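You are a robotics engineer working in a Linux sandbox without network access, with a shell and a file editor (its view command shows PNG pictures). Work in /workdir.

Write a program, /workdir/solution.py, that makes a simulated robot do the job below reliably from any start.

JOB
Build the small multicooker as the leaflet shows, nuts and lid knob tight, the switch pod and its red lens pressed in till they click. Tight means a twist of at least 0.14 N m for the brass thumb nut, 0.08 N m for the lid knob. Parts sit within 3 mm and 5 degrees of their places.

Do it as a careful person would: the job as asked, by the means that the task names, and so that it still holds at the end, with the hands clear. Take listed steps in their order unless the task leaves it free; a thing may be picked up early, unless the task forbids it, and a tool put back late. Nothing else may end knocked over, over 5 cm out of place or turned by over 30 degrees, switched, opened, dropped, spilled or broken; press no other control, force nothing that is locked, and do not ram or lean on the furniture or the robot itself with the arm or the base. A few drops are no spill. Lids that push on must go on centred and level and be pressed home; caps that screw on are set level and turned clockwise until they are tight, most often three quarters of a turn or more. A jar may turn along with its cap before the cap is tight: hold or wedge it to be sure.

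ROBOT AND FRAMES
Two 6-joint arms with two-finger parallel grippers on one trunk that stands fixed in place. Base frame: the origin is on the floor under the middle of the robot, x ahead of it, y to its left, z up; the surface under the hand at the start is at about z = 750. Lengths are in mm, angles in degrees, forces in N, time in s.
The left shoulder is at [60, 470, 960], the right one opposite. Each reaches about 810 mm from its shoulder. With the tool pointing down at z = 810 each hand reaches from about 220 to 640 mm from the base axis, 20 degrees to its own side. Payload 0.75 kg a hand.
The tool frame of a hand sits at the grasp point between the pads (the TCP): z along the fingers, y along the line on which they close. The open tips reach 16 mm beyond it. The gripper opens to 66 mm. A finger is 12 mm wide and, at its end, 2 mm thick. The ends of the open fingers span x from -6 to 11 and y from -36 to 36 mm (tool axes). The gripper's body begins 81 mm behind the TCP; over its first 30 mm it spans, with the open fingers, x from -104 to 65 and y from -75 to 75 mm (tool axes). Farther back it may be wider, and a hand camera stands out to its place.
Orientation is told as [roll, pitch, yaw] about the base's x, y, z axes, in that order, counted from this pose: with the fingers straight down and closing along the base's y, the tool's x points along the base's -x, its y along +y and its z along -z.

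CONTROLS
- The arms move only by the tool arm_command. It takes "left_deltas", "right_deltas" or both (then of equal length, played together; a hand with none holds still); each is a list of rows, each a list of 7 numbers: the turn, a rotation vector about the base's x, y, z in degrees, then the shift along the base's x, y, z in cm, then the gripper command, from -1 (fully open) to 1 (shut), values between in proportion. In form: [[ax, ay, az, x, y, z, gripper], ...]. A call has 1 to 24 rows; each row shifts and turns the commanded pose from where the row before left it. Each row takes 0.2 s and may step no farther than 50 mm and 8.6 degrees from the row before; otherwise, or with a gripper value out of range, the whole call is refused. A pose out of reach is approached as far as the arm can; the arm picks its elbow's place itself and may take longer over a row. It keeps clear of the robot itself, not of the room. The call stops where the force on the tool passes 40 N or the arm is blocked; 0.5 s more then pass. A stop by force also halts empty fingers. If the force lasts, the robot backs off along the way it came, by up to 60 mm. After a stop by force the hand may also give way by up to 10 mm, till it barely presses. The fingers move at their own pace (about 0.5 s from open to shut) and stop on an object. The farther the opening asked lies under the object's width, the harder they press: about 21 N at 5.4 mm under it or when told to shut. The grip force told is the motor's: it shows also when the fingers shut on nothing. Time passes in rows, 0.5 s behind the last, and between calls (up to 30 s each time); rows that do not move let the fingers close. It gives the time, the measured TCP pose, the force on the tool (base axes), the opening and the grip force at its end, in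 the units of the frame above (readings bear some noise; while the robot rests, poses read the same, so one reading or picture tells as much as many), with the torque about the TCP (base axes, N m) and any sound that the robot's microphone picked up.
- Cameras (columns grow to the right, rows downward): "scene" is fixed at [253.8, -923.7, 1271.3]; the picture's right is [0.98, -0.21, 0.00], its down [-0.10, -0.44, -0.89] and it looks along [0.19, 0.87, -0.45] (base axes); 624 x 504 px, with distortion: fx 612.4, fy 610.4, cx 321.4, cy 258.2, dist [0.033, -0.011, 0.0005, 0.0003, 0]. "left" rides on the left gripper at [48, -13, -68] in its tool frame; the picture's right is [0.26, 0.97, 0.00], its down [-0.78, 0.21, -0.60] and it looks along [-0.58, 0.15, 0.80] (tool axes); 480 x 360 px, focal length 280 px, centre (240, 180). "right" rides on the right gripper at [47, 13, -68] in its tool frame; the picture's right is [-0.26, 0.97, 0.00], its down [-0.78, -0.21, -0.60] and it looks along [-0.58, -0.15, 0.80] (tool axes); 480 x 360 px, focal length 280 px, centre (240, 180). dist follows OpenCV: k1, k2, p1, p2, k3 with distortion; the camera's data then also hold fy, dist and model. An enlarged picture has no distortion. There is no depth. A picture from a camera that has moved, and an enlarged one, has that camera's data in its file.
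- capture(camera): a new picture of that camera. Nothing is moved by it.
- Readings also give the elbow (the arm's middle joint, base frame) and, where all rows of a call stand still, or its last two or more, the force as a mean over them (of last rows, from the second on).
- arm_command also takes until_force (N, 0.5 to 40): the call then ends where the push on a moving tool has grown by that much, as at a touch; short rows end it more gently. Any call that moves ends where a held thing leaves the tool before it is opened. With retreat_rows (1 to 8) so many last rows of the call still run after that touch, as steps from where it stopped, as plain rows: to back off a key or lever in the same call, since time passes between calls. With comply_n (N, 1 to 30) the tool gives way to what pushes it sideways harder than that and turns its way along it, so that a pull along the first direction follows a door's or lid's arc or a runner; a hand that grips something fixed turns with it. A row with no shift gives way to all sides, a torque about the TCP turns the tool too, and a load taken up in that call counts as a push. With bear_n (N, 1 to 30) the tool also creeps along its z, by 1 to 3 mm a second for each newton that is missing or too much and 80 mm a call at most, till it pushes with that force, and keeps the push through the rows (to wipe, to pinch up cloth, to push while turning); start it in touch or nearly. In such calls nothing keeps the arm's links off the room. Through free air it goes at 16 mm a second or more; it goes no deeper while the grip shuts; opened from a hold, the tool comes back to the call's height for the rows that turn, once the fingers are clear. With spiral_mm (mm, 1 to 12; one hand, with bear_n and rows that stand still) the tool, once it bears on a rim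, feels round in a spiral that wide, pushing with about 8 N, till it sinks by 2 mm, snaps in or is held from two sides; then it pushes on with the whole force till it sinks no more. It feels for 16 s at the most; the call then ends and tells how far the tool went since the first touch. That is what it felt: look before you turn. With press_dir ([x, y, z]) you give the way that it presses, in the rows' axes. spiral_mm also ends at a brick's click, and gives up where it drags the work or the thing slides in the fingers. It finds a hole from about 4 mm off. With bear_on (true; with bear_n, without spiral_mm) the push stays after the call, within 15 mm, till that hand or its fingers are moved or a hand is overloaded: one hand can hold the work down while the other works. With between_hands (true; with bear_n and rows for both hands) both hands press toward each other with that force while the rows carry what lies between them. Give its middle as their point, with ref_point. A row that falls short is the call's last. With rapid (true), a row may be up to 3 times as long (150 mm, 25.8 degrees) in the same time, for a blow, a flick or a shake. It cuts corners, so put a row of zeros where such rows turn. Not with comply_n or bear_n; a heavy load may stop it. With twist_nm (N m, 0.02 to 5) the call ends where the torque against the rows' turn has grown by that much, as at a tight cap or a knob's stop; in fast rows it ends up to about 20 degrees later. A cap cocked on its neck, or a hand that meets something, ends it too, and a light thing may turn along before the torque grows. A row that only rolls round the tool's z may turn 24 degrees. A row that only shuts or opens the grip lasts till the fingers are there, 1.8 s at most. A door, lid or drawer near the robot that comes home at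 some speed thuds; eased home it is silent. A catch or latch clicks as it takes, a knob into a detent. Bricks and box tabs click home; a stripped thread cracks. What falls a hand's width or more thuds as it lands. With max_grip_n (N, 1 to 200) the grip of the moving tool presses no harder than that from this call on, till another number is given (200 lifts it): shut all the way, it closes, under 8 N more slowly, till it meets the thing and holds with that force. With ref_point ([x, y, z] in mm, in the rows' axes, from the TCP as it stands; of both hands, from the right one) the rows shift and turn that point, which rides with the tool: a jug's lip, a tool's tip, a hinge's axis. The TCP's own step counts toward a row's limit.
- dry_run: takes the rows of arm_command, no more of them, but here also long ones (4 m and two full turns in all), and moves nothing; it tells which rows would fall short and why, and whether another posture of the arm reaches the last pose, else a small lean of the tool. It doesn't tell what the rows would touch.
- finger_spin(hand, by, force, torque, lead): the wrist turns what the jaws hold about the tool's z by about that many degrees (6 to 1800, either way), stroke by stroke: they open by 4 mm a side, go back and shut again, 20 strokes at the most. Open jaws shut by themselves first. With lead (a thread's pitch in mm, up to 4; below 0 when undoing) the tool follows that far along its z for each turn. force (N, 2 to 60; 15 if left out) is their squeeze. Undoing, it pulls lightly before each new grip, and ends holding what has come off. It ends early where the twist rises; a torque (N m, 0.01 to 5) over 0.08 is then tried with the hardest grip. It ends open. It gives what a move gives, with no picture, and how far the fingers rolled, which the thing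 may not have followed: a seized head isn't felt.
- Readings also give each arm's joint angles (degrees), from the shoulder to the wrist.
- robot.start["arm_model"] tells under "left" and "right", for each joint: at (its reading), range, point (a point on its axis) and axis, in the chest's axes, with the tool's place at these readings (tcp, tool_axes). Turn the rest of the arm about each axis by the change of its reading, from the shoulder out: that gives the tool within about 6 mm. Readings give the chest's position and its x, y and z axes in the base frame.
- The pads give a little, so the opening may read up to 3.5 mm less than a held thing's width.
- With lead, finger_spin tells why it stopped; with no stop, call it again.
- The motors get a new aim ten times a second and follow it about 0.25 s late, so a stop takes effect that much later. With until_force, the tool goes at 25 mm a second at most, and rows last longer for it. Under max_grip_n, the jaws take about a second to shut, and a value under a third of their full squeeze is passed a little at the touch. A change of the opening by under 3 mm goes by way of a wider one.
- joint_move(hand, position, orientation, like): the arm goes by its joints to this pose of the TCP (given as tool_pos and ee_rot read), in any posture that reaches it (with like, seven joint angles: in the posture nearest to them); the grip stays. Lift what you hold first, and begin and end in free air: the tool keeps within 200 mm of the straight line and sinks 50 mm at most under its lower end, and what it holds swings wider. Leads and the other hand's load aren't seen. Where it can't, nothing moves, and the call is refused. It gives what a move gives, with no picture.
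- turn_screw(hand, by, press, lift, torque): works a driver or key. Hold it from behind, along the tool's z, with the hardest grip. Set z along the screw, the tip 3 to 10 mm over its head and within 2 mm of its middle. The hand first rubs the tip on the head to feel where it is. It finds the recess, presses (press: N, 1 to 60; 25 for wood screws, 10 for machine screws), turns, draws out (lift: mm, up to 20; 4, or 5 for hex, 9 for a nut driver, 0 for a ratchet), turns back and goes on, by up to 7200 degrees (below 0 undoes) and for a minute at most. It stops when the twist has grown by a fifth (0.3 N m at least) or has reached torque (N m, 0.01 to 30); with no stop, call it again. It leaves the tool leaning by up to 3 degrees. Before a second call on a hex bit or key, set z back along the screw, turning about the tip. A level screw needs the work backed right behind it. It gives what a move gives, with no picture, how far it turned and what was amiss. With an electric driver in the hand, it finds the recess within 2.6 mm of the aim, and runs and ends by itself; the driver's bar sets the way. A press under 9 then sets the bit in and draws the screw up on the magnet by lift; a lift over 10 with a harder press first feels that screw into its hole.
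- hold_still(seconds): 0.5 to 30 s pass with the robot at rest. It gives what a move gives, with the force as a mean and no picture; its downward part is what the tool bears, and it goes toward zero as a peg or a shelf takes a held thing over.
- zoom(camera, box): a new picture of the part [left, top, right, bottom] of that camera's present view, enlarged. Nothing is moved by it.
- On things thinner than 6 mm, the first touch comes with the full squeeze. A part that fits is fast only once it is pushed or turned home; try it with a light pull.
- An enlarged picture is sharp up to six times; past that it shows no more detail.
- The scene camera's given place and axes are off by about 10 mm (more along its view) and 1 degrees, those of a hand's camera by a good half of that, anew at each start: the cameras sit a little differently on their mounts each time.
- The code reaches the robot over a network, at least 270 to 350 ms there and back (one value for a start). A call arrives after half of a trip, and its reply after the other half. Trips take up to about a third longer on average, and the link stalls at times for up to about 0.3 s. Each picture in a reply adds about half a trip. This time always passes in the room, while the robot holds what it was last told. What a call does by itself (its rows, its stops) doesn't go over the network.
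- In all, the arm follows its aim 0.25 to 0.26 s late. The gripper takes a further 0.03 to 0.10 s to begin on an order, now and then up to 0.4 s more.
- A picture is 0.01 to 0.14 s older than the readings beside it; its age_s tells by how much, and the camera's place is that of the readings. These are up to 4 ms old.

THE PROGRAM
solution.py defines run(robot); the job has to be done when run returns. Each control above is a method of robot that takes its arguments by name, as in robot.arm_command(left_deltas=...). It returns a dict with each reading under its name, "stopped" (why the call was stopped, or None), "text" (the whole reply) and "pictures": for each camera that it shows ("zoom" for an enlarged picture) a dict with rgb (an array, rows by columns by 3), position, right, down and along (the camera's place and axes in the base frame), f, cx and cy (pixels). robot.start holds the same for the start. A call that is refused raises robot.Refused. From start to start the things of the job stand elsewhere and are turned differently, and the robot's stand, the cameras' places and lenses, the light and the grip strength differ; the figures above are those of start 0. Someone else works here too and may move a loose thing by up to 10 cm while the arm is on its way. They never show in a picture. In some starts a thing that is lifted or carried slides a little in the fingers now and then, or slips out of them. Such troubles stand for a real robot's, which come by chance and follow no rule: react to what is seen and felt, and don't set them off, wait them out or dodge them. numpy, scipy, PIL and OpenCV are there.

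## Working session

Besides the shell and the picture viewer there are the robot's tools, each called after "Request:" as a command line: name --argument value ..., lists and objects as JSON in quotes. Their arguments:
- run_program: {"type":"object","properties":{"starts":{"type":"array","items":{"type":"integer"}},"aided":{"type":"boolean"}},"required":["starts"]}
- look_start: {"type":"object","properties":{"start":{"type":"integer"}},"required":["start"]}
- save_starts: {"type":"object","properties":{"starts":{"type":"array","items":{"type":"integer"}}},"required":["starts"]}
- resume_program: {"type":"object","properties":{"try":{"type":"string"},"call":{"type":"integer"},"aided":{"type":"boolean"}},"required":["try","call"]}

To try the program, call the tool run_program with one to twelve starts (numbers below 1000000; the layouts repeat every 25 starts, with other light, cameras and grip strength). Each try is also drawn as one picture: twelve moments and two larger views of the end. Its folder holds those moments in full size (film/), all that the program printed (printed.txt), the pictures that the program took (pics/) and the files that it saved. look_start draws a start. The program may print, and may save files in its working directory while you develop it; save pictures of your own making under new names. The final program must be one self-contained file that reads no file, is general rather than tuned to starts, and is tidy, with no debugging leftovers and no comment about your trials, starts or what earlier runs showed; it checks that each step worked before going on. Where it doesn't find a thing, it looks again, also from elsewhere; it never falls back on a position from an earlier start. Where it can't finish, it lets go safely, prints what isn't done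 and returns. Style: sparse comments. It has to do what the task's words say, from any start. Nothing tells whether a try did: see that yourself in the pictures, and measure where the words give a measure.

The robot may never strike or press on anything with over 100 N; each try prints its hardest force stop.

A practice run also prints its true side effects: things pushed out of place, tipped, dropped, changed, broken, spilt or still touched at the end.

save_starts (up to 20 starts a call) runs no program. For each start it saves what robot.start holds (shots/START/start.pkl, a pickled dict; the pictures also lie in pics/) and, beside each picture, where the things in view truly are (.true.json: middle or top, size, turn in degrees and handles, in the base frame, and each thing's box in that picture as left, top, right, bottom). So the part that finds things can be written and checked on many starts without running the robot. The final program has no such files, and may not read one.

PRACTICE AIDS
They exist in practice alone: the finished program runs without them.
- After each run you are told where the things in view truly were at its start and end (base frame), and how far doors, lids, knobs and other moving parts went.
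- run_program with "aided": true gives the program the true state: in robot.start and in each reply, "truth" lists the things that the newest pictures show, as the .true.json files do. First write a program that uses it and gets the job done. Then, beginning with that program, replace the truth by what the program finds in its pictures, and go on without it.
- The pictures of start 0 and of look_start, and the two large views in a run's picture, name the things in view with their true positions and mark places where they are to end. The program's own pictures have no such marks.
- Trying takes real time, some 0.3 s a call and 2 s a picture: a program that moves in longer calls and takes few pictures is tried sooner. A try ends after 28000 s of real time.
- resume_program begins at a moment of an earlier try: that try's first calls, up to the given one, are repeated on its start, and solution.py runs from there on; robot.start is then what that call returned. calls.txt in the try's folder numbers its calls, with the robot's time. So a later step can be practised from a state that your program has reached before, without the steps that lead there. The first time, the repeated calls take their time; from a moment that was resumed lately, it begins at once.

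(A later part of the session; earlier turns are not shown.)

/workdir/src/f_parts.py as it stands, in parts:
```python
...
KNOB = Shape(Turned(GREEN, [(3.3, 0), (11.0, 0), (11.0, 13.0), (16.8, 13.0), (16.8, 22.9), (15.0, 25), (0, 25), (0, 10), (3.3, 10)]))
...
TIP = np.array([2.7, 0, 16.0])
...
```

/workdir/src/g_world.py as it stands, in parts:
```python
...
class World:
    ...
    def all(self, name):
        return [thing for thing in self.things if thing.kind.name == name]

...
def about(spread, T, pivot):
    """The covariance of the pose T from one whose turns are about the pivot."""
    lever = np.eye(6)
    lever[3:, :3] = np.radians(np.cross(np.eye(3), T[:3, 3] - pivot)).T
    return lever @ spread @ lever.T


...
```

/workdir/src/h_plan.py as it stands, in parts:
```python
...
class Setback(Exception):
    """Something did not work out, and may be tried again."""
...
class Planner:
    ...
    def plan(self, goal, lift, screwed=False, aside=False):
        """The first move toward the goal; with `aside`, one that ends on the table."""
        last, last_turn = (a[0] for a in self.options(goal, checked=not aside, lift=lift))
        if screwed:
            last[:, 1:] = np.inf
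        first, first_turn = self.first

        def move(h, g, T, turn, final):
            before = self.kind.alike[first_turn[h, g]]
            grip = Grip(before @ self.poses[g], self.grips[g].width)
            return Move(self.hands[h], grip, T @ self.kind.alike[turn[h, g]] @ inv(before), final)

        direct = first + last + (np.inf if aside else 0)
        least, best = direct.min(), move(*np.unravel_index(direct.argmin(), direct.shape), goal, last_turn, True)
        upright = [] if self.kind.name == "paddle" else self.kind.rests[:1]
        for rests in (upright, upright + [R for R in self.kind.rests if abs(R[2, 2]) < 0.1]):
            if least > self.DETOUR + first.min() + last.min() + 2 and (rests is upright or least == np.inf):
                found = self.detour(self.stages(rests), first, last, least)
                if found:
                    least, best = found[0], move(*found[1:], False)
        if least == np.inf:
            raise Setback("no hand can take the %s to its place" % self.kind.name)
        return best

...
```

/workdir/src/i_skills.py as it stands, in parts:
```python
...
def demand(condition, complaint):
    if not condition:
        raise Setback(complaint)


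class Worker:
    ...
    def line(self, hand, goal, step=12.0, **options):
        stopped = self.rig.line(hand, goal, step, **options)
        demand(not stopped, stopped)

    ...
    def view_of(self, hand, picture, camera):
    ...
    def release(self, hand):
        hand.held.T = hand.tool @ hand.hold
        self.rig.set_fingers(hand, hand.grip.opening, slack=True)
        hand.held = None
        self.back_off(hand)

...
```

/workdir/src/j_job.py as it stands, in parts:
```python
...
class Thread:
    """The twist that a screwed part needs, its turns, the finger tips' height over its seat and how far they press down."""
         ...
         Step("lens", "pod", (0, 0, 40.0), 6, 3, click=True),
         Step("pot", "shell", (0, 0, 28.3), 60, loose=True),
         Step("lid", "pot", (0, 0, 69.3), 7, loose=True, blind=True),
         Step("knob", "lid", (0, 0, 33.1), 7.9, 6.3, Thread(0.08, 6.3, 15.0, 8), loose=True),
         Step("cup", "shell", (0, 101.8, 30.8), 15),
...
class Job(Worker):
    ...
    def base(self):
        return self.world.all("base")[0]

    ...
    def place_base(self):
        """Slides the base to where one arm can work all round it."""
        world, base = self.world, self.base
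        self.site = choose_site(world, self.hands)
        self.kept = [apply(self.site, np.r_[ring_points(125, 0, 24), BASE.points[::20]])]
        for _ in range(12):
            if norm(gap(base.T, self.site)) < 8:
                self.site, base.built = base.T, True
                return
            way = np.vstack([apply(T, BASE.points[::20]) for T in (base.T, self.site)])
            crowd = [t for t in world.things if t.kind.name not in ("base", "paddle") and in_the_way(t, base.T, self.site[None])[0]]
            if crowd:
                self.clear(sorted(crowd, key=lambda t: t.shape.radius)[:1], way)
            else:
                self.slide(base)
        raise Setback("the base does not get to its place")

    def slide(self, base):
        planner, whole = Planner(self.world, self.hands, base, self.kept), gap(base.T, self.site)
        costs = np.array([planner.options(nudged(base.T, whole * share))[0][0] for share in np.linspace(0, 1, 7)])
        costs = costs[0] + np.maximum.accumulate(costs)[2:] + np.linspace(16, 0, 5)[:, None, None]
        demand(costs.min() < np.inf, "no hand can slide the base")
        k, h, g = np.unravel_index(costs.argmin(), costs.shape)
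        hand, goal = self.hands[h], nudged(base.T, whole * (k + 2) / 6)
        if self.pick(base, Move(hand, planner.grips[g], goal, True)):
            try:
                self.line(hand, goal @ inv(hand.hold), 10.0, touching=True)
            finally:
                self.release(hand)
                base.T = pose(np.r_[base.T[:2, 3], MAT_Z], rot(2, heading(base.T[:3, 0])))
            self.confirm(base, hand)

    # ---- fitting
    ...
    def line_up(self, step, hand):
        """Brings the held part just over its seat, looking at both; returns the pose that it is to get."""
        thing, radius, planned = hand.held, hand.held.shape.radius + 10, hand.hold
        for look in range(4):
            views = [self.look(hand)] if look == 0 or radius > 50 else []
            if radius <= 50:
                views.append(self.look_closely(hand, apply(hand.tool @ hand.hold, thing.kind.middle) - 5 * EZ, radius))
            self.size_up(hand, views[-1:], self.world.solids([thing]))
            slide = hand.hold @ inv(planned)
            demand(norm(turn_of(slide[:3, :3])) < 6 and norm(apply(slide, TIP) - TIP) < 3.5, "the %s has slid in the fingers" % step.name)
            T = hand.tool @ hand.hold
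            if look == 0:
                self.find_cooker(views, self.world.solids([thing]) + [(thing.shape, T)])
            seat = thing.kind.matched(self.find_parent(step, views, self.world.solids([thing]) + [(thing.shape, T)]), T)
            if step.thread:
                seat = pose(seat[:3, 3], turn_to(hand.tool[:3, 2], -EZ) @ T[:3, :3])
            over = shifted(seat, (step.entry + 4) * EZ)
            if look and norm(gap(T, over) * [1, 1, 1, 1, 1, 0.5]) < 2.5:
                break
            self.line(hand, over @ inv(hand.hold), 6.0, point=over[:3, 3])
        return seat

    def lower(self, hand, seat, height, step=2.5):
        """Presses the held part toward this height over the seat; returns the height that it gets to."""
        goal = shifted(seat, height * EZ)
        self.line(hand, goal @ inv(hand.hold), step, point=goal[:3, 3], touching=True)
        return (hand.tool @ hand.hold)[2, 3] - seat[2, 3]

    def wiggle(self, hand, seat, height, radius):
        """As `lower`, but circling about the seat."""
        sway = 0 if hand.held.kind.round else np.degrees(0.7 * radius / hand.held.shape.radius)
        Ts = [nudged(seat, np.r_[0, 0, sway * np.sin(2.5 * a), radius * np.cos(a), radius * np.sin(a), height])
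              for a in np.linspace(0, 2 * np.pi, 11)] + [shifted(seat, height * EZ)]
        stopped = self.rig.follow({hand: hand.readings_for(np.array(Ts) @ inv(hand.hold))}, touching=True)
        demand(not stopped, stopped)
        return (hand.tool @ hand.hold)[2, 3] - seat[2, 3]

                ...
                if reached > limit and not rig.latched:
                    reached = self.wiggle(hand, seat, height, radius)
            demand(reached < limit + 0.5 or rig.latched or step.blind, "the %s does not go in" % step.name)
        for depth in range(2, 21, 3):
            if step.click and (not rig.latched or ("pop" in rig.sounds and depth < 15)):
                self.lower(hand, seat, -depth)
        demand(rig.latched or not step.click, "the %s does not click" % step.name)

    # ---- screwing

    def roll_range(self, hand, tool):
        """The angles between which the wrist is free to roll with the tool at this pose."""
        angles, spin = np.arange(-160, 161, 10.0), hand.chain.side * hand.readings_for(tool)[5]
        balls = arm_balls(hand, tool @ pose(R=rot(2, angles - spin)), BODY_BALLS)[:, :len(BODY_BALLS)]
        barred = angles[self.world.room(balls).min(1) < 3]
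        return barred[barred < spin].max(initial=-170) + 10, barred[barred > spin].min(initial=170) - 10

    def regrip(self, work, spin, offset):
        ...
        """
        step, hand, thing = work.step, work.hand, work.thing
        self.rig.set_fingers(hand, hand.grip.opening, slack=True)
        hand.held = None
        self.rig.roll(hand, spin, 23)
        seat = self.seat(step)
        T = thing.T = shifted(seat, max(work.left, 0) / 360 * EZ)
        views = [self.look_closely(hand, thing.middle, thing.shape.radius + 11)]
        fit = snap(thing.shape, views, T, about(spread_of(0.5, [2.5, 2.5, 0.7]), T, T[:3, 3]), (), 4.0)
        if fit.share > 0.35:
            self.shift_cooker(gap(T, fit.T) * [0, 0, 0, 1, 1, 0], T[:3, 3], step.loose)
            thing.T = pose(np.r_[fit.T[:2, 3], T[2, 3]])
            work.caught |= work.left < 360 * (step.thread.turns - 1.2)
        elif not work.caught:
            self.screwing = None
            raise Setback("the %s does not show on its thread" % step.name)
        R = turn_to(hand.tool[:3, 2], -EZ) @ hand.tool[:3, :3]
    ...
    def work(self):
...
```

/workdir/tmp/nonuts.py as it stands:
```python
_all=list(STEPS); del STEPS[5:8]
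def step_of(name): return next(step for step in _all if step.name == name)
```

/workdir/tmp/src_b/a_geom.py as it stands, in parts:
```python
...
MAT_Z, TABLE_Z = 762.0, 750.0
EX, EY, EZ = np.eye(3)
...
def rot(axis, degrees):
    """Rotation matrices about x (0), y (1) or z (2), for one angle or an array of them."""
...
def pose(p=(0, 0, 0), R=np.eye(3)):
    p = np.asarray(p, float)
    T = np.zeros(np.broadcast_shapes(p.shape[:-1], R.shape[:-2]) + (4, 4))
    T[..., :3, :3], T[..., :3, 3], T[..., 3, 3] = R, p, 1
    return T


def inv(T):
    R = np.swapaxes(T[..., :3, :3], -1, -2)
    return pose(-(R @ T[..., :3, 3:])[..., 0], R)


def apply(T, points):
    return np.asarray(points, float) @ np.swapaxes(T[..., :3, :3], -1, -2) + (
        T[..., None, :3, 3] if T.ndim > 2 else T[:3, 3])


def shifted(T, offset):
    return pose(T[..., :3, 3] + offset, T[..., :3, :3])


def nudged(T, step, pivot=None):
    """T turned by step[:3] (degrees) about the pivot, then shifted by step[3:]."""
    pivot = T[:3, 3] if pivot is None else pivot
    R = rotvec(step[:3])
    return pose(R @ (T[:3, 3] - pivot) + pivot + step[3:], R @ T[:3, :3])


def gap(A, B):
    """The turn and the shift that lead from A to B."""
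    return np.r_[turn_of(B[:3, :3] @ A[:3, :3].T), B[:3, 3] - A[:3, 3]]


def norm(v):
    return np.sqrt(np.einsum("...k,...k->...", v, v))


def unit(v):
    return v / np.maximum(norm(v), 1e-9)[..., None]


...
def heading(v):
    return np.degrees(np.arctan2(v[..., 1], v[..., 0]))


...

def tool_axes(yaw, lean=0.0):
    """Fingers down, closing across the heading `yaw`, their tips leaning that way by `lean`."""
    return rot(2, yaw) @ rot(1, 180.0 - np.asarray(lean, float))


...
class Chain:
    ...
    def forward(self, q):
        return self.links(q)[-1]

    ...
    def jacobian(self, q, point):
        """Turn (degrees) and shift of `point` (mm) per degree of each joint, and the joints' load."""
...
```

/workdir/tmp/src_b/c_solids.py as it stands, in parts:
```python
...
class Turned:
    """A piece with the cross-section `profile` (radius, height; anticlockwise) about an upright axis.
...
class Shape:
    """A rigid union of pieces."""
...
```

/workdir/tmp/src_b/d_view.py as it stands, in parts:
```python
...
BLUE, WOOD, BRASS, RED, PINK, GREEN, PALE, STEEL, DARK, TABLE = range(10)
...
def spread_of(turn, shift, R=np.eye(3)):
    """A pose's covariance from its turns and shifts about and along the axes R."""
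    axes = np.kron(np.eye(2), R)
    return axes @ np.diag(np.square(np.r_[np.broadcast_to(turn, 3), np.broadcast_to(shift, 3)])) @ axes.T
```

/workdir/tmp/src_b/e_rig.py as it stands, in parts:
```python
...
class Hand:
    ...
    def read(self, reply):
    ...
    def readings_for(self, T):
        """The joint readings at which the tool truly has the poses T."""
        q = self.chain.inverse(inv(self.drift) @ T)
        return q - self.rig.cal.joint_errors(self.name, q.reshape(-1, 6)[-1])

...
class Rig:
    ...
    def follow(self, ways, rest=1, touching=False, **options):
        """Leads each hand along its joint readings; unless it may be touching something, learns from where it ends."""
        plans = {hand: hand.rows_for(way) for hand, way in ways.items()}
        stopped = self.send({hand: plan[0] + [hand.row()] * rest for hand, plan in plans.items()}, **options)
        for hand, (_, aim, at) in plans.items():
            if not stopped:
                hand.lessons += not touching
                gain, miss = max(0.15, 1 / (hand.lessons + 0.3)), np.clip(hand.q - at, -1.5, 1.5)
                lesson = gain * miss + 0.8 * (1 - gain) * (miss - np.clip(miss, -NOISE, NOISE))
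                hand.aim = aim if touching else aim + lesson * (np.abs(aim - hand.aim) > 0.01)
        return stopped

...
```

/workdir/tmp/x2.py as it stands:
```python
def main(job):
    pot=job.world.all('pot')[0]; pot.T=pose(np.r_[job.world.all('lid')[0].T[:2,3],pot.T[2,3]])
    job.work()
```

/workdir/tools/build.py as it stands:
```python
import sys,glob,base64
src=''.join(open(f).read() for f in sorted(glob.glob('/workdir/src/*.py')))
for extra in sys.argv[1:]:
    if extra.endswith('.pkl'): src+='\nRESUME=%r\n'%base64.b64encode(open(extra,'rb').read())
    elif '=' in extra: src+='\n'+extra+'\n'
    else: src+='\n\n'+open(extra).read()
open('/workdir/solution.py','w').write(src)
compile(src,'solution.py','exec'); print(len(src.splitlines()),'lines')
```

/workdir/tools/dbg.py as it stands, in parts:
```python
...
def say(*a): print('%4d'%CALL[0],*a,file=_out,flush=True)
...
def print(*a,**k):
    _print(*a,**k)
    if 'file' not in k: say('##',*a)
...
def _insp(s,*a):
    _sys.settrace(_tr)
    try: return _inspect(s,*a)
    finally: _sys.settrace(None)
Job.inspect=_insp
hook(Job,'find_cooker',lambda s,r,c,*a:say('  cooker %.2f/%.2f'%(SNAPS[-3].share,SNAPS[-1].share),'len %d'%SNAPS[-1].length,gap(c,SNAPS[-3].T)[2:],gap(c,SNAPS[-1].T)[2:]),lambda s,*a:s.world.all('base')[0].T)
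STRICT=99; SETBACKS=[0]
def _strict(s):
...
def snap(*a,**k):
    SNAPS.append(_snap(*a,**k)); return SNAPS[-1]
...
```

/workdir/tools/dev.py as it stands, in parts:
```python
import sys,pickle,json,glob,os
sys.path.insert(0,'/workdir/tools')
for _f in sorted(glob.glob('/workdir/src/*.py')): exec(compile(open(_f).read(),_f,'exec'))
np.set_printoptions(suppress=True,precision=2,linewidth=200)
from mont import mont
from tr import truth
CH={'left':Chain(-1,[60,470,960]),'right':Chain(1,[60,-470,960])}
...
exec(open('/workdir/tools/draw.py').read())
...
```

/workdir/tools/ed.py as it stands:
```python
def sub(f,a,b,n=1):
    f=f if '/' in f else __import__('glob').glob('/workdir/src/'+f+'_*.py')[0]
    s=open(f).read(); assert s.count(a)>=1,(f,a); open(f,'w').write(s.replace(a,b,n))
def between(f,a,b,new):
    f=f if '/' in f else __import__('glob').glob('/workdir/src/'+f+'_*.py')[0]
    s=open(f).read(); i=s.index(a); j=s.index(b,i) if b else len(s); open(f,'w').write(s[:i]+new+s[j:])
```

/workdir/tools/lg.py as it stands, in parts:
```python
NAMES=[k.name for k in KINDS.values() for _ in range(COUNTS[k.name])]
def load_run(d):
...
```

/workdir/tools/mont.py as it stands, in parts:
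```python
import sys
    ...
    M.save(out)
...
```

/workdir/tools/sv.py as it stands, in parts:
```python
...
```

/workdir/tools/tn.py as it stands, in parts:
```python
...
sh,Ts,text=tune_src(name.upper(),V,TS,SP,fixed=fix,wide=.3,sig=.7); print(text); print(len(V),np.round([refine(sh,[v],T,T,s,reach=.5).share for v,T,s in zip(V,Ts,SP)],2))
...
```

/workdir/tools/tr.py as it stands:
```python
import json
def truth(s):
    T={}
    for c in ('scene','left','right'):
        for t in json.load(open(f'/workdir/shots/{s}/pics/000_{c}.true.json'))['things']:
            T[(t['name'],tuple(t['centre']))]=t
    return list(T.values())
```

View /workdir/tmp/m.png

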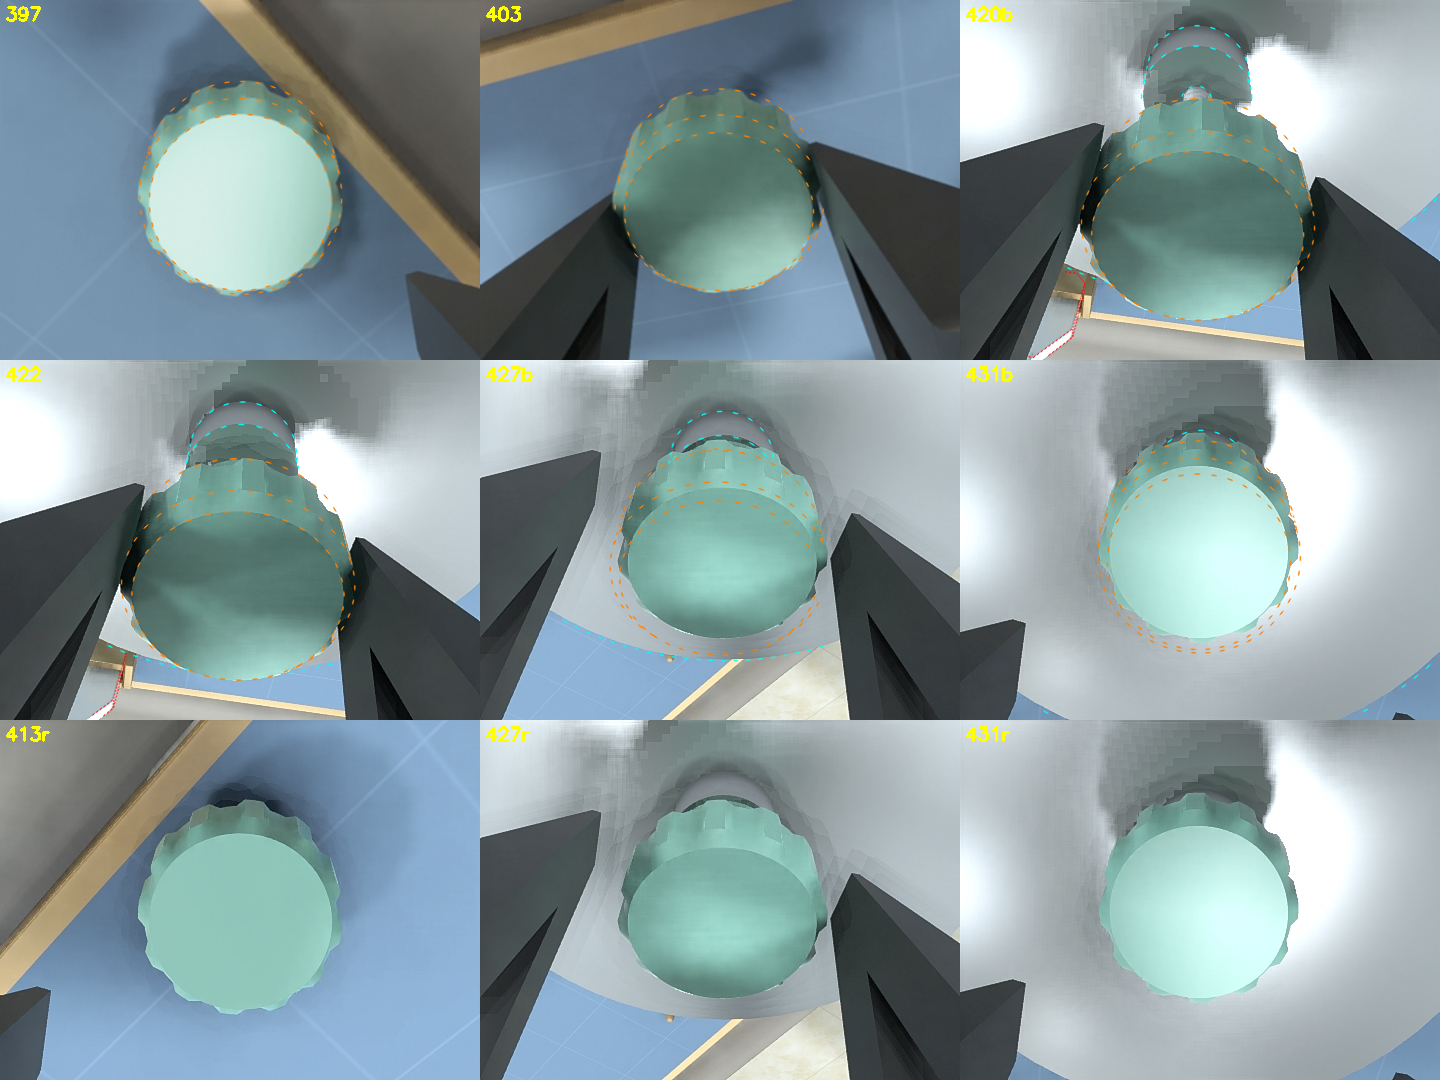

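```bash
cd /workdir && cat > tmp/e1.py <<'EOF'
exec(open('tools/ed.py').read())
between('f','KNOB = Shape','CUP = Shape','''KNOB = Shape(Turned(GREEN, [(3.3, 0), (11.0, 0), (11.0, 13.0), (16.6, 13.0), (16.6, 21.8), (15.0, 25), (0, 25), (0, 10), (3.3, 10)]))
''')
EOF
python tmp/e1.py; cat tools/tn.py; python tools/tn.py knob '036_start0' held 2>&1 | tail; cat > tmp/x1.py <<'EOF'
exec(open('/workdir/tools/dev.py').read())
L,S=load_run('036_start0'); ks=sorted(L)
for k in (397,403,413,420,422,427,430,431):
    e=L[k]; v=view_of(e); Ts=dict(zip(NAMES,e['things'])); T=Ts['knob'] if e['held'] is None else e['tool']@e['hold']
    r=[snap(KNOB,[v],U,about(spread_of(.5,[2.5,2.5,2]),U,U[:3,3]),(),3) for U in [shifted(T,EZ*z) for z in (0,-2,-4)]]
    f=max(r,key=lambda f:f.share); print(k,'%.2f'%f.share,f.T[:3,3],'lid',Ts['lid'][:3,3])
EOF
python tmp/x1.py
```

```text
# tn.py kind 'runglob' ... [fix=1.0,2.0] [held] [wide]: tune a shape on the logged close-ups
exec(open('/workdir/tools/dev.py').read())
name=sys.argv[1]; kind=KINDS[name]; V=[];TS=[];SP=[];TAG=[]; args=sys.argv[2:]
fix=[x for a in args if a.startswith('fix=') for x in a[4:].split(',')]
for d in sorted(d for a in args if '_' in a or '*' in a for d in glob.glob('/workdir/runs/'+a)):
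    if not os.path.exists(d+'/log.pkl'): continue
    L,S=load_run(os.path.basename(d)); ks=sorted(L)
    for k in ks:
        e=L[k]
        if not e['things'] or (e['f']<400 and 'wide' not in args): continue
        nx=[L[j] for j in ks if j>k and L[j]['things'] and norm(gap(L[j]['camera'],e['camera']))>1e-3]; nx=nx[0] if nx else dict(things=[t for t,_ in S['things']],held=None)
        for i,n in enumerate(NAMES):
            if n!=name: continue
            held=e['held']==i
            if held and 'held' not in args: continue
            T=e['tool']@(nx if nx['held']==i else e)['hold'] if held else nx['things'][i] if nx['held'] in (i,e['held']) or e['things'][i] is None else e['things'][i]
            if T is None: continue
            v=view_of(e); c=apply(T,kind.shape.centre)
            if v.frames(v.project(apply(T,kind.shape.points))).mean()<(.5 if kind.shape.radius<40 else .03) or norm(c-v.camera[:3,3])>260: continue
            v.hiders=v.hiders+[(KINDS[m].shape,e['tool']@e['hold'] if e['held']==j else U) for j,(m,U) in enumerate(zip(NAMES,e['things'])) if j!=i and U is not None]
            low=apply(T,kind.hull)[:,2].min(); floor=MAT_Z if low>757 else TABLE_Z
            onfloor=not held and abs(low-floor)<5 and (tilt_of(T)<4 or abs(tilt_of(T)-90)<4)
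            if onfloor:
                sight=c-v.camera[:3,3]; T=shifted(T,sight/sight[2]*(floor-low))
            sp=about(spread_of([.3,.3,2],[2,2,.5]) if onfloor else spread_of(2,2),T,c)
            f=refine(kind.shape,[v],T,T,sp,reach=2.); f=refine(kind.shape,[v],f.T,T,sp,reach=1.)
            if f.share>.45: V.append(v); TS.append(f.T if not onfloor else shifted(f.T,0*EZ)); SP.append(sp); TAG.append('%s:%d%s %.2f'%(d[-10:],k,'h' if held else 'f' if onfloor else '',f.share))
pick=np.unique(np.linspace(0,len(V)-1,min(len(V),18)).astype(int)); V,TS,SP,TAG=([x[i] for i in pick] for x in (V,TS,SP,TAG))
sh,Ts,text=tune_src(name.upper(),V,TS,SP,fixed=fix,wide=.3,sig=.7); print(text); print(len(V),np.round([refine(sh,[v],T,T,s,reach=.5).share for v,T,s in zip(V,Ts,SP)],2))
pick=np.unique(np.linspace(0,len(V)-1,min(len(V),6)).astype(int))
tile([label(overlay(V[i],[(sh,Ts[i])],k=1),TAG[i]) for i in pick],3)
KNOB_ p3_3=3.30?, p11_0=12.09, p13_0=12.62, p16_6=16.96, p21_8=18.74, p15_0=15.10
Shape(Turned(GREEN, [(3.30, 0), (12.09, 0), (12.09, 12.62), (16.96, 12.62), (16.96, 18.74), (15.10, 25), (0, 25), (0, 10), (3.30, 10)]))
6 [0.7  0.47 0.66 0.48 0.51 0.63]
397 0.63 [ 293.95 -157.4   761.83] lid [413.3   86.11 880.17]
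403 0.47 [299.42 -49.76 777.05] lid [413.3   86.11 880.17]
413 0.55 [297.46 -50.25 761.97] lid [413.3   86.11 880.17]
420 0.47 [414.62  87.52 933.24] lid [413.3   86.11 880.17]
422 0.47 [414.3   86.76 926.12] lid [413.54  86.38 880.17]
427 0.56 [412.93  86.23 914.74] lid [413.45  86.41 880.17]
430 0.69 [413.08  86.2  915.41] lid [413.45  86.41 880.17]
431 0.68 [412.71  86.03 915.2 ] lid [413.45  86.41 880.17]
```

```bash
cd /workdir && cat > tmp/e1.py <<'EOF'
exec(open('tools/ed.py').read())
sub('f','(16.6, 13.0), (16.6, 21.8), (15.0, 25)','(16.7, 13.0), (16.7, 19.5), (15.05, 25)')
sub('j','7.9, 6.3, Thread(0.08, 6.3, 15.0, 8)','7.9, 2.0, Thread(0.08, 2.0, 15.0, 8)')
sub('j','spread_of(0.5, [2.5, 2.5, 0.7])','spread_of(0.5, [2.5, 2.5, 1.0])')
EOF
python tmp/e1.py && python tools/build.py tools/dbg.py runs/035_start0/state_393.pkl tmp/nonuts.py STRICT=0 STOP=12 tmp/x2.py
```

```text
2481 lines
```

Request:
resume_program --try "035_start0" --call 393

```text
start 0: the program ran to its end; ended at 874 s after 32 calls; force stops 0; side effects: rc knob is still touched; picture: runs/037_start0/film.png
truly, at the start (base frame, mm): ceramic spacer middle [336.0, 174.0, 769.0], turned -58.0 degrees; ceramic spacer middle [300.0, 142.0, 769.0], turned -96.0 degrees; ceramic spacer middle [590.0, 161.0, 769.0], turned 115.0 degrees; coil spring middle [495.0, 175.0, 770.0], turned 6.0 degrees; heating plate middle [348.0, 380.0, 769.0], turned -90.0 degrees; round thermostat middle [387.0, 153.0, 774.0], turned 61.0 degrees; cooker shell middle [535.0, 332.0, 806.0], turned -90.0 degrees; small black pot middle [557.0, -160.0, 800.0], turned -166.0 degrees; steel lid middle [337.0, -390.0, 782.0], turned -115.0 degrees; drip cup middle [594.0, -439.0, 768.0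], turned -92.0 degrees; paddle holder middle [613.0, -385.0, 785.0], turned -19.0 degrees; rice paddle middle [593.0, 29.0, 829.0], turned -90.0 degrees; brass thumb nut middle [430.0, -95.0, 771.0], turned 12.0 degrees; brass thumb nut middle [288.0, 22.0, 771.0], turned -64.0 degrees; brass thumb nut middle [406.0, -258.0, 771.0], turned 176.0 degrees; switch pod middle [596.0, -304.0, 785.0], turned -12.0 degrees
truly, at the end (base frame, mm): cooker shell middle [408.0, 88.0, 826.0], turned -79.0 degrees; small black pot middle [409.0, 87.0, 848.0], turned -118.0 degrees; steel lid middle [409.0, 87.0, 900.0], turned 0.0 degrees; drip cup middle [594.0, -439.0, 768.0], turned -92.0 degrees; paddle holder middle [613.0, -385.0, 785.0], turned -19.0 degrees; rice paddle middle [594.0, 29.0, 829.0], turned -90.0 degrees; brass thumb nut middle [430.0, -95.0, 771.0], turned 12.0 degrees; brass thumb nut middle [403.0, 281.0, 771.0], turned -35.0 degrees; brass thumb nut middle [406.0, -258.0, 771.0], turned 176.0 degrees; switch pod middle [298.0, 66.0, 797.0], turned -80.0 degrees; pilot lens middle [301.0, 67.0, 825.0], turned -74.0 degrees; lid knob middle [412.0, 84.0, 933.0], turned 49.0 degrees; cooker base middle [387.0, 83.0, 785.0], turned -79.0 degrees; cooker kit board middle [450.0, 30.0, 769.0], turned -90.0 degrees; multicooker leaflet middle [818.0, -22.0, 883.0], turned -78.0 degrees
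Setback: the knob does not go in
done 11 calls 425 t=873 cpu=9 wall=168
```

```bash
cd /workdir && tail -n +14 runs/037_start0/trace.txt
```

```text
 410 travel left [298. -51. 852.] err [ 0.  -0.2 -0.4 -1.2  0.2  0.4]
 412   search 0.58 share 0.62
 412 confirm knob True [ 0.4  0.5 -0.  -1.2 -1.6  0.1] tilt 1 drift [ 0.  -0.  -0.   0.3 -0.1 -0.6]
 414   settle [ 2.2 -0.7  2.7] 2
 416   settle [-0.2 -0.6  0.1] 2
 417 picked True open 32.5 of 33.6
 418 travel left [413.  86. 963.] err [ 0.  -0.4  0.1  2.4  1.4 -0.6]
 420   size_up 0.48 len 987 [-0.4  0.2  0.1 -0.1 -0.   0.2] open 32.5
 420   cooker 0.76/0.83 len 778 [ 0.1 -1.2  0.4  0.3] [ 0.  -1.3  0.5  0.4]
 420   parent 0.57 len 1159 [ 0.   0.1  0.   1.4 -0.  -1. ]
 422   size_up 0.48 len 988 [-0.8  0.2  0.  -0.2  0.2  0.2] open 32.5
 422   parent 0.66 len 537 [-0.   0.2 -0.  -0.3 -0.  -1.1]
 422 lined up [-0.3 -0.3  0.   1.7  0.1 14.2]
 423   touch [-0.7 -0.5  0.1  2.5 -1.3  8. ] F [ 0.5  0.9 11.4]
 424   wiggle 1.2 0.0 [-0.6 -0.9  0.2  2.8 -1.7  8.1] [ 4.8 -4.6  5.1]
 425   wiggle 2.4 0.0 [-0.7 -0.6 -0.1  2.9 -2.7  7.9] [ 5.  -4.2  4.1]
 425 ## Setback: the knob does not go in
 425 ===== end t=873 cpu=9 wall=168
```

```bash
cd /workdir && cat > tmp/x1.py <<'EOF'
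exec(open('/workdir/tools/dev.py').read())
seqs=[]
for f in sorted(glob.glob('runs/0[1-3]*/joints.pkl')):
    if int(f[5:8])<16: continue
    J=pickle.load(open(f,'rb'))
    for h in ('left','right'):
        s=[]
        for e in J:
            if e['hand']!=h: continue
            e['miss']=e['q']-e['at']; e['lesson']=e['learnt']-e['aim']; e['touch']=e['k'].get('touching',False) or e['k'].get('rest',1)==0
            e['dist']=norm(CH[h].forward(e['q0'])[:3,3]-CH[h].forward(e['at'])[:3,3]); e['long']=len(e['rows'])>7
            e['J']=CH[h].jacobian(e['q'],apply(CH[h].forward(e['q']),TIP))[0][3:]
            s.append(e)
        if len(s)>5: seqs.append(s)
print(len(seqs),sum(map(len,seqs)))
rows={}
for s in seqs:
    n=None
    for a,e in zip(s,s[1:]):
        if e['stopped'] or e['touch']: n=None; continue
        if e['long'] and e['dist']>30: n=0
        elif n is not None: n+=1
        if n is None: continue
        d=e['J']@e['miss']; r=unit((CH[e['hand']].forward(e['q'])[:3,3]-CH[e['hand']].shoulder)*[1,1,0])
        dp=a['J']@a['miss']
        rows.setdefault((e['held'],min(n,3)),[]).append(np.r_[d@r,d@np.cross(EZ,r),d[2],dp@r,dp@np.cross(EZ,r),dp[2],e['q'][2],e['miss'],np.sign(e['at']-a['at'])[:3]])
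for k in sorted(rows):
    A=np.array(rows[k]); print(k,len(A),'mean',A[:,:3].mean(0),'sd',A[:,:3].std(0),'corr prev',np.array([np.polyfit(A[:,3+i],A[:,i],1)[0] for i in range(3)]),'joint sd',A[:,7:13].std(0))
A=np.vstack([rows[k] for k in rows if k[1]>0])
for j in range(3):
    for sg in (1,-1):
        for lo,hi in ((0,55),(55,80),(80,170)):
            B=A[(A[:,13+j]==sg)&(A[:,6]>lo)&(A[:,6]<hi)]
            if len(B)>5: print('j',j,'dir',sg,'elbow',lo,len(B),'%.2f %.2f'%(B[:,7+j].mean(),B[:,7+j].std()))
EOF
python tmp/x1.py
```

```text
30 758
(False, 0) 159 mean [-0.09  0.2   0.11] sd [1.22 1.73 1.66] corr prev [-0.18  0.05 -0.09] joint sd [0.25 0.33 0.48 0.15 0.32 0.31]
(False, 1) 35 mean [-0.29  0.03  0.1 ] sd [1.24 1.04 1.45] corr prev [ 0.3  -0.06  0.43] joint sd [0.14 0.3  0.35 0.14 0.25 0.21]
(False, 2) 31 mean [-0.01  0.08  0.22] sd [0.94 0.99 1.16] corr prev [-0.02  0.43  0.47] joint sd [0.14 0.18 0.29 0.19 0.23 0.21]
(False, 3) 42 mean [0.07 0.04 0.04] sd [0.87 0.81 0.93] corr prev [0.19 0.48 0.28] joint sd [0.12 0.15 0.2  0.18 0.21 0.22]
(True, 0) 38 mean [-0.98 -0.92  1.95] sd [2.68 4.14 9.84] corr prev [0.71 0.39 1.02] joint sd [0.4  1.35 0.93 0.31 0.47 1.91]
(True, 1) 29 mean [-0.37 -0.02  0.64] sd [1.67 0.91 5.05] corr prev [ 0.67 -0.    0.69] joint sd [0.09 1.25 1.53 0.2  0.72 1.04]
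(True, 2) 8 mean [-1.63 -0.29 -1.54] sd [2.06 0.99 5.93] corr prev [0.54 0.63 0.61] joint sd [0.1  2.06 3.12 0.27 1.46 1.63]
(True, 3) 21 mean [-0.79  0.77 -1.2 ] sd [0.85 1.08 1.99] corr prev [0.09 0.43 0.14] joint sd [0.12 0.43 0.98 0.16 0.52 0.12]
j 0 dir 1 elbow 0 28 -0.00 0.11
j 0 dir 1 elbow 55 13 -0.03 0.11
j 0 dir 1 elbow 80 37 -0.01 0.15
j 0 dir -1 elbow 0 23 -0.02 0.10
j 0 dir -1 elbow 55 18 -0.05 0.09
j 0 dir -1 elbow 80 45 -0.04 0.13
j 1 dir 1 elbow 0 38 -0.52 1.44
j 1 dir 1 elbow 55 26 -0.01 0.16
j 1 dir 1 elbow 80 66 0.07 0.18
j 1 dir -1 elbow 0 13 0.20 0.28
j 1 dir -1 elbow 80 16 0.02 0.18
j 2 dir 1 elbow 0 25 0.06 0.44
j 2 dir 1 elbow 55 22 -0.08 0.23
j 2 dir 1 elbow 80 53 0.04 0.20
j 2 dir -1 elbow 0 26 1.06 2.50
j 2 dir -1 elbow 55 9 -0.02 0.32
j 2 dir -1 elbow 80 29 -0.02 0.18
```

```bash
cd /workdir && cat > tmp/e1.py <<'EOF'
exec(open('tools/ed.py').read())
between('j','    def wiggle','    # ---- screwing','''    def wiggle(self, hand, seat, level, radius):
        """Circles about the seat with the held part pressed toward this level."""
        sway = 0 if hand.held.kind.round else np.degrees(0.7 * radius / hand.held.shape.radius)
        Ts = [nudged(seat, np.r_[0, 0, sway * np.sin(2.5 * a), radius * np.cos(a), radius * np.sin(a), level])
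              for a in np.linspace(0, 2.4 * np.pi, 13)]
        stopped = self.rig.follow({hand: hand.readings_for(np.array(Ts) @ inv(hand.hold))}, rest=0, touching=True)
        demand(not stopped, stopped)

    def sink(self, step, hand, seat, height, radius):
        """Lowers the held part to this height over its seat, circling if it sticks; tells whether it got there."""
        limit = max(height + 3.3, step.entry - 10)
        reached = self.lower(hand, seat, height, 2.5 if height > step.entry - 15 else 5.0)
        if reached > limit and not self.rig.latched:
            self.wiggle(hand, seat, max(height, reached - 3.5), radius)
            reached = self.lower(hand, seat, height)
        return reached < limit or self.rig.latched

    def insert(self, step, hand):
        """Lowers the held part onto its seat; one that clicks is pressed harder and harder till it does."""
        rig, heights = self.rig, [step.entry - 4.5] * int(step.entry - step.free > 4) + [step.free - 2]
        for radius in (1.8, 2.6, 1.8, 3.2):
            seat, rig.sounds = self.line_up(step, hand), []
            if all(self.sink(step, hand, seat, height, radius) for height in heights) or (step.blind and radius > 3):
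                break
            self.line(hand, shifted(seat, (step.entry + 8) * EZ) @ inv(hand.hold), 5.0)
        else:
            raise Setback("the %s does not go in" % step.name)
        for depth in range(2, 21, 3):
            if step.click and (not rig.latched or ("pop" in rig.sounds and depth < 15)):
                self.lower(hand, seat, -depth)
        demand(rig.latched or not step.click, "the %s does not click" % step.name)

''')
sub('j','''            if look and norm(gap(T, over) * [1, 1, 1, 1, 1, 0.5]) < 2.5:''','''            if look and norm(gap(T, over) * [1, 1, 1, 1, 1, 0.5]) < 1.2 + 0.5 * look:''')
sub('j','''                self.site, base.built = base.T, True
''','''                base.T = pose(np.r_[base.T[:2, 3], MAT_Z], rot(2, heading(base.T[:3, 0])))
                self.site, base.built = base.T, True
''')
sub('j','''            finally:
                self.release(hand)
                base.T = pose(np.r_[base.T[:2, 3], MAT_Z], rot(2, heading(base.T[:3, 0])))
''','''            finally:
                self.release(hand)
                base.T = upright(base.T, MAT_Z)
''')
sub('j','base.T = pose(np.r_[base.T[:2, 3], MAT_Z], rot(2, heading(base.T[:3, 0])))','base.T = upright(base.T, MAT_Z)')
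sub('a','def tool_axes','''def upright(T, z):
    """T set level at this height."""
    return pose(np.r_[T[:2, 3], z], rot(2, heading(T[:3, 0])))


def tool_axes''')
sub('h','upright = [] if','standing = [] if')
sub('h','for rests in (upright, upright + [R','for rests in (standing, standing + [R')
sub('h','rests is upright or','rests is standing or')
sub('j','(0, 0, 28.3), 60','(0, 0, 28.1), 60')
sub('e','gain, miss = max(0.15, 1','gain, miss = max(0.25, 1')
open('tmp/x2.py','w').write('''def main(job):
    pot=job.world.all('pot')[0]; pot.T=pose(np.r_[job.world.all('lid')[0].T[:2,3],pot.T[2,3]])
    say([(t.kind.name,t.T[2,3]) for t in job.world.things if t.built])
    dz=MAT_Z-job.base.T[2,3]
    for t in job.world.things:
        if t.built: t.T=shifted(t.T,dz*EZ)
    job.work()
''')
EOF
python tmp/e1.py && python tools/build.py tools/dbg.py runs/035_start0/state_393.pkl tmp/nonuts.py STRICT=0 STOP=15 tmp/x2.py
```

```text
2498 lines
```

Request:
resume_program --try "035_start0" --call 393

```text
start 0: the program ran to its end; ended at 1230 s after 220 calls; force stops 0; side effects: rc paddle is still touched; picture: runs/038_start0/film.png
truly, at the start (base frame, mm): ceramic spacer middle [336.0, 174.0, 769.0], turned -58.0 degrees; ceramic spacer middle [300.0, 142.0, 769.0], turned -96.0 degrees; ceramic spacer middle [590.0, 161.0, 769.0], turned 115.0 degrees; coil spring middle [495.0, 175.0, 770.0], turned 6.0 degrees; heating plate middle [348.0, 380.0, 769.0], turned -90.0 degrees; round thermostat middle [387.0, 153.0, 774.0], turned 61.0 degrees; cooker shell middle [535.0, 332.0, 806.0], turned -90.0 degrees; small black pot middle [557.0, -160.0, 800.0], turned -166.0 degrees; steel lid middle [337.0, -390.0, 782.0], turned -115.0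 degrees; drip cup middle [594.0, -439.0, 768.0], turned -92.0 degrees; paddle holder middle [613.0, -385.0, 785.0], turned -19.0 degrees; rice paddle middle [593.0, 29.0, 829.0], turned -90.0 degrees; brass thumb nut middle [430.0, -95.0, 771.0], turned 12.0 degrees; brass thumb nut middle [288.0, 22.0, 771.0], turned -64.0 degrees; brass thumb nut middle [406.0, -258.0, 771.0], turned 176.0 degrees; switch pod middle [596.0, -304.0, 785.0], turned -12.0 degrees
truly, at the end (base frame, mm): cooker shell middle [407.0, 88.0, 826.0], turned -80.0 degrees; small black pot middle [409.0, 85.0, 848.0], turned -129.0 degrees; steel lid middle [408.0, 85.0, 900.0], turned -9.0 degrees; paddle holder middle [425.0, -16.0, 837.0], turned 100.0 degrees; rice paddle middle [424.0, -12.0, 936.0], turned -175.0 degrees; brass thumb nut middle [430.0, -95.0, 771.0], turned 12.0 degrees; brass thumb nut middle [406.0, -258.0, 771.0], turned 176.0 degrees; switch pod middle [298.0, 66.0, 797.0], turned -80.0 degrees; pilot lens middle [301.0, 67.0, 825.0], turned -74.0 degrees; lid knob middle [408.0, 85.0, 925.0], turned 38.0 degrees; cooker base middle [387.0, 83.0, 785.0], turned -79.0 degrees; cooker kit board middle [450.0, 30.0, 769.0], turned -90.0 degrees; multicooker leaflet middle [818.0, -22.0, 883.0], turned -78.0 degrees
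Setback: the paddle does not go in
done 14 calls 613 t=1230 cpu=38 wall=1125
```

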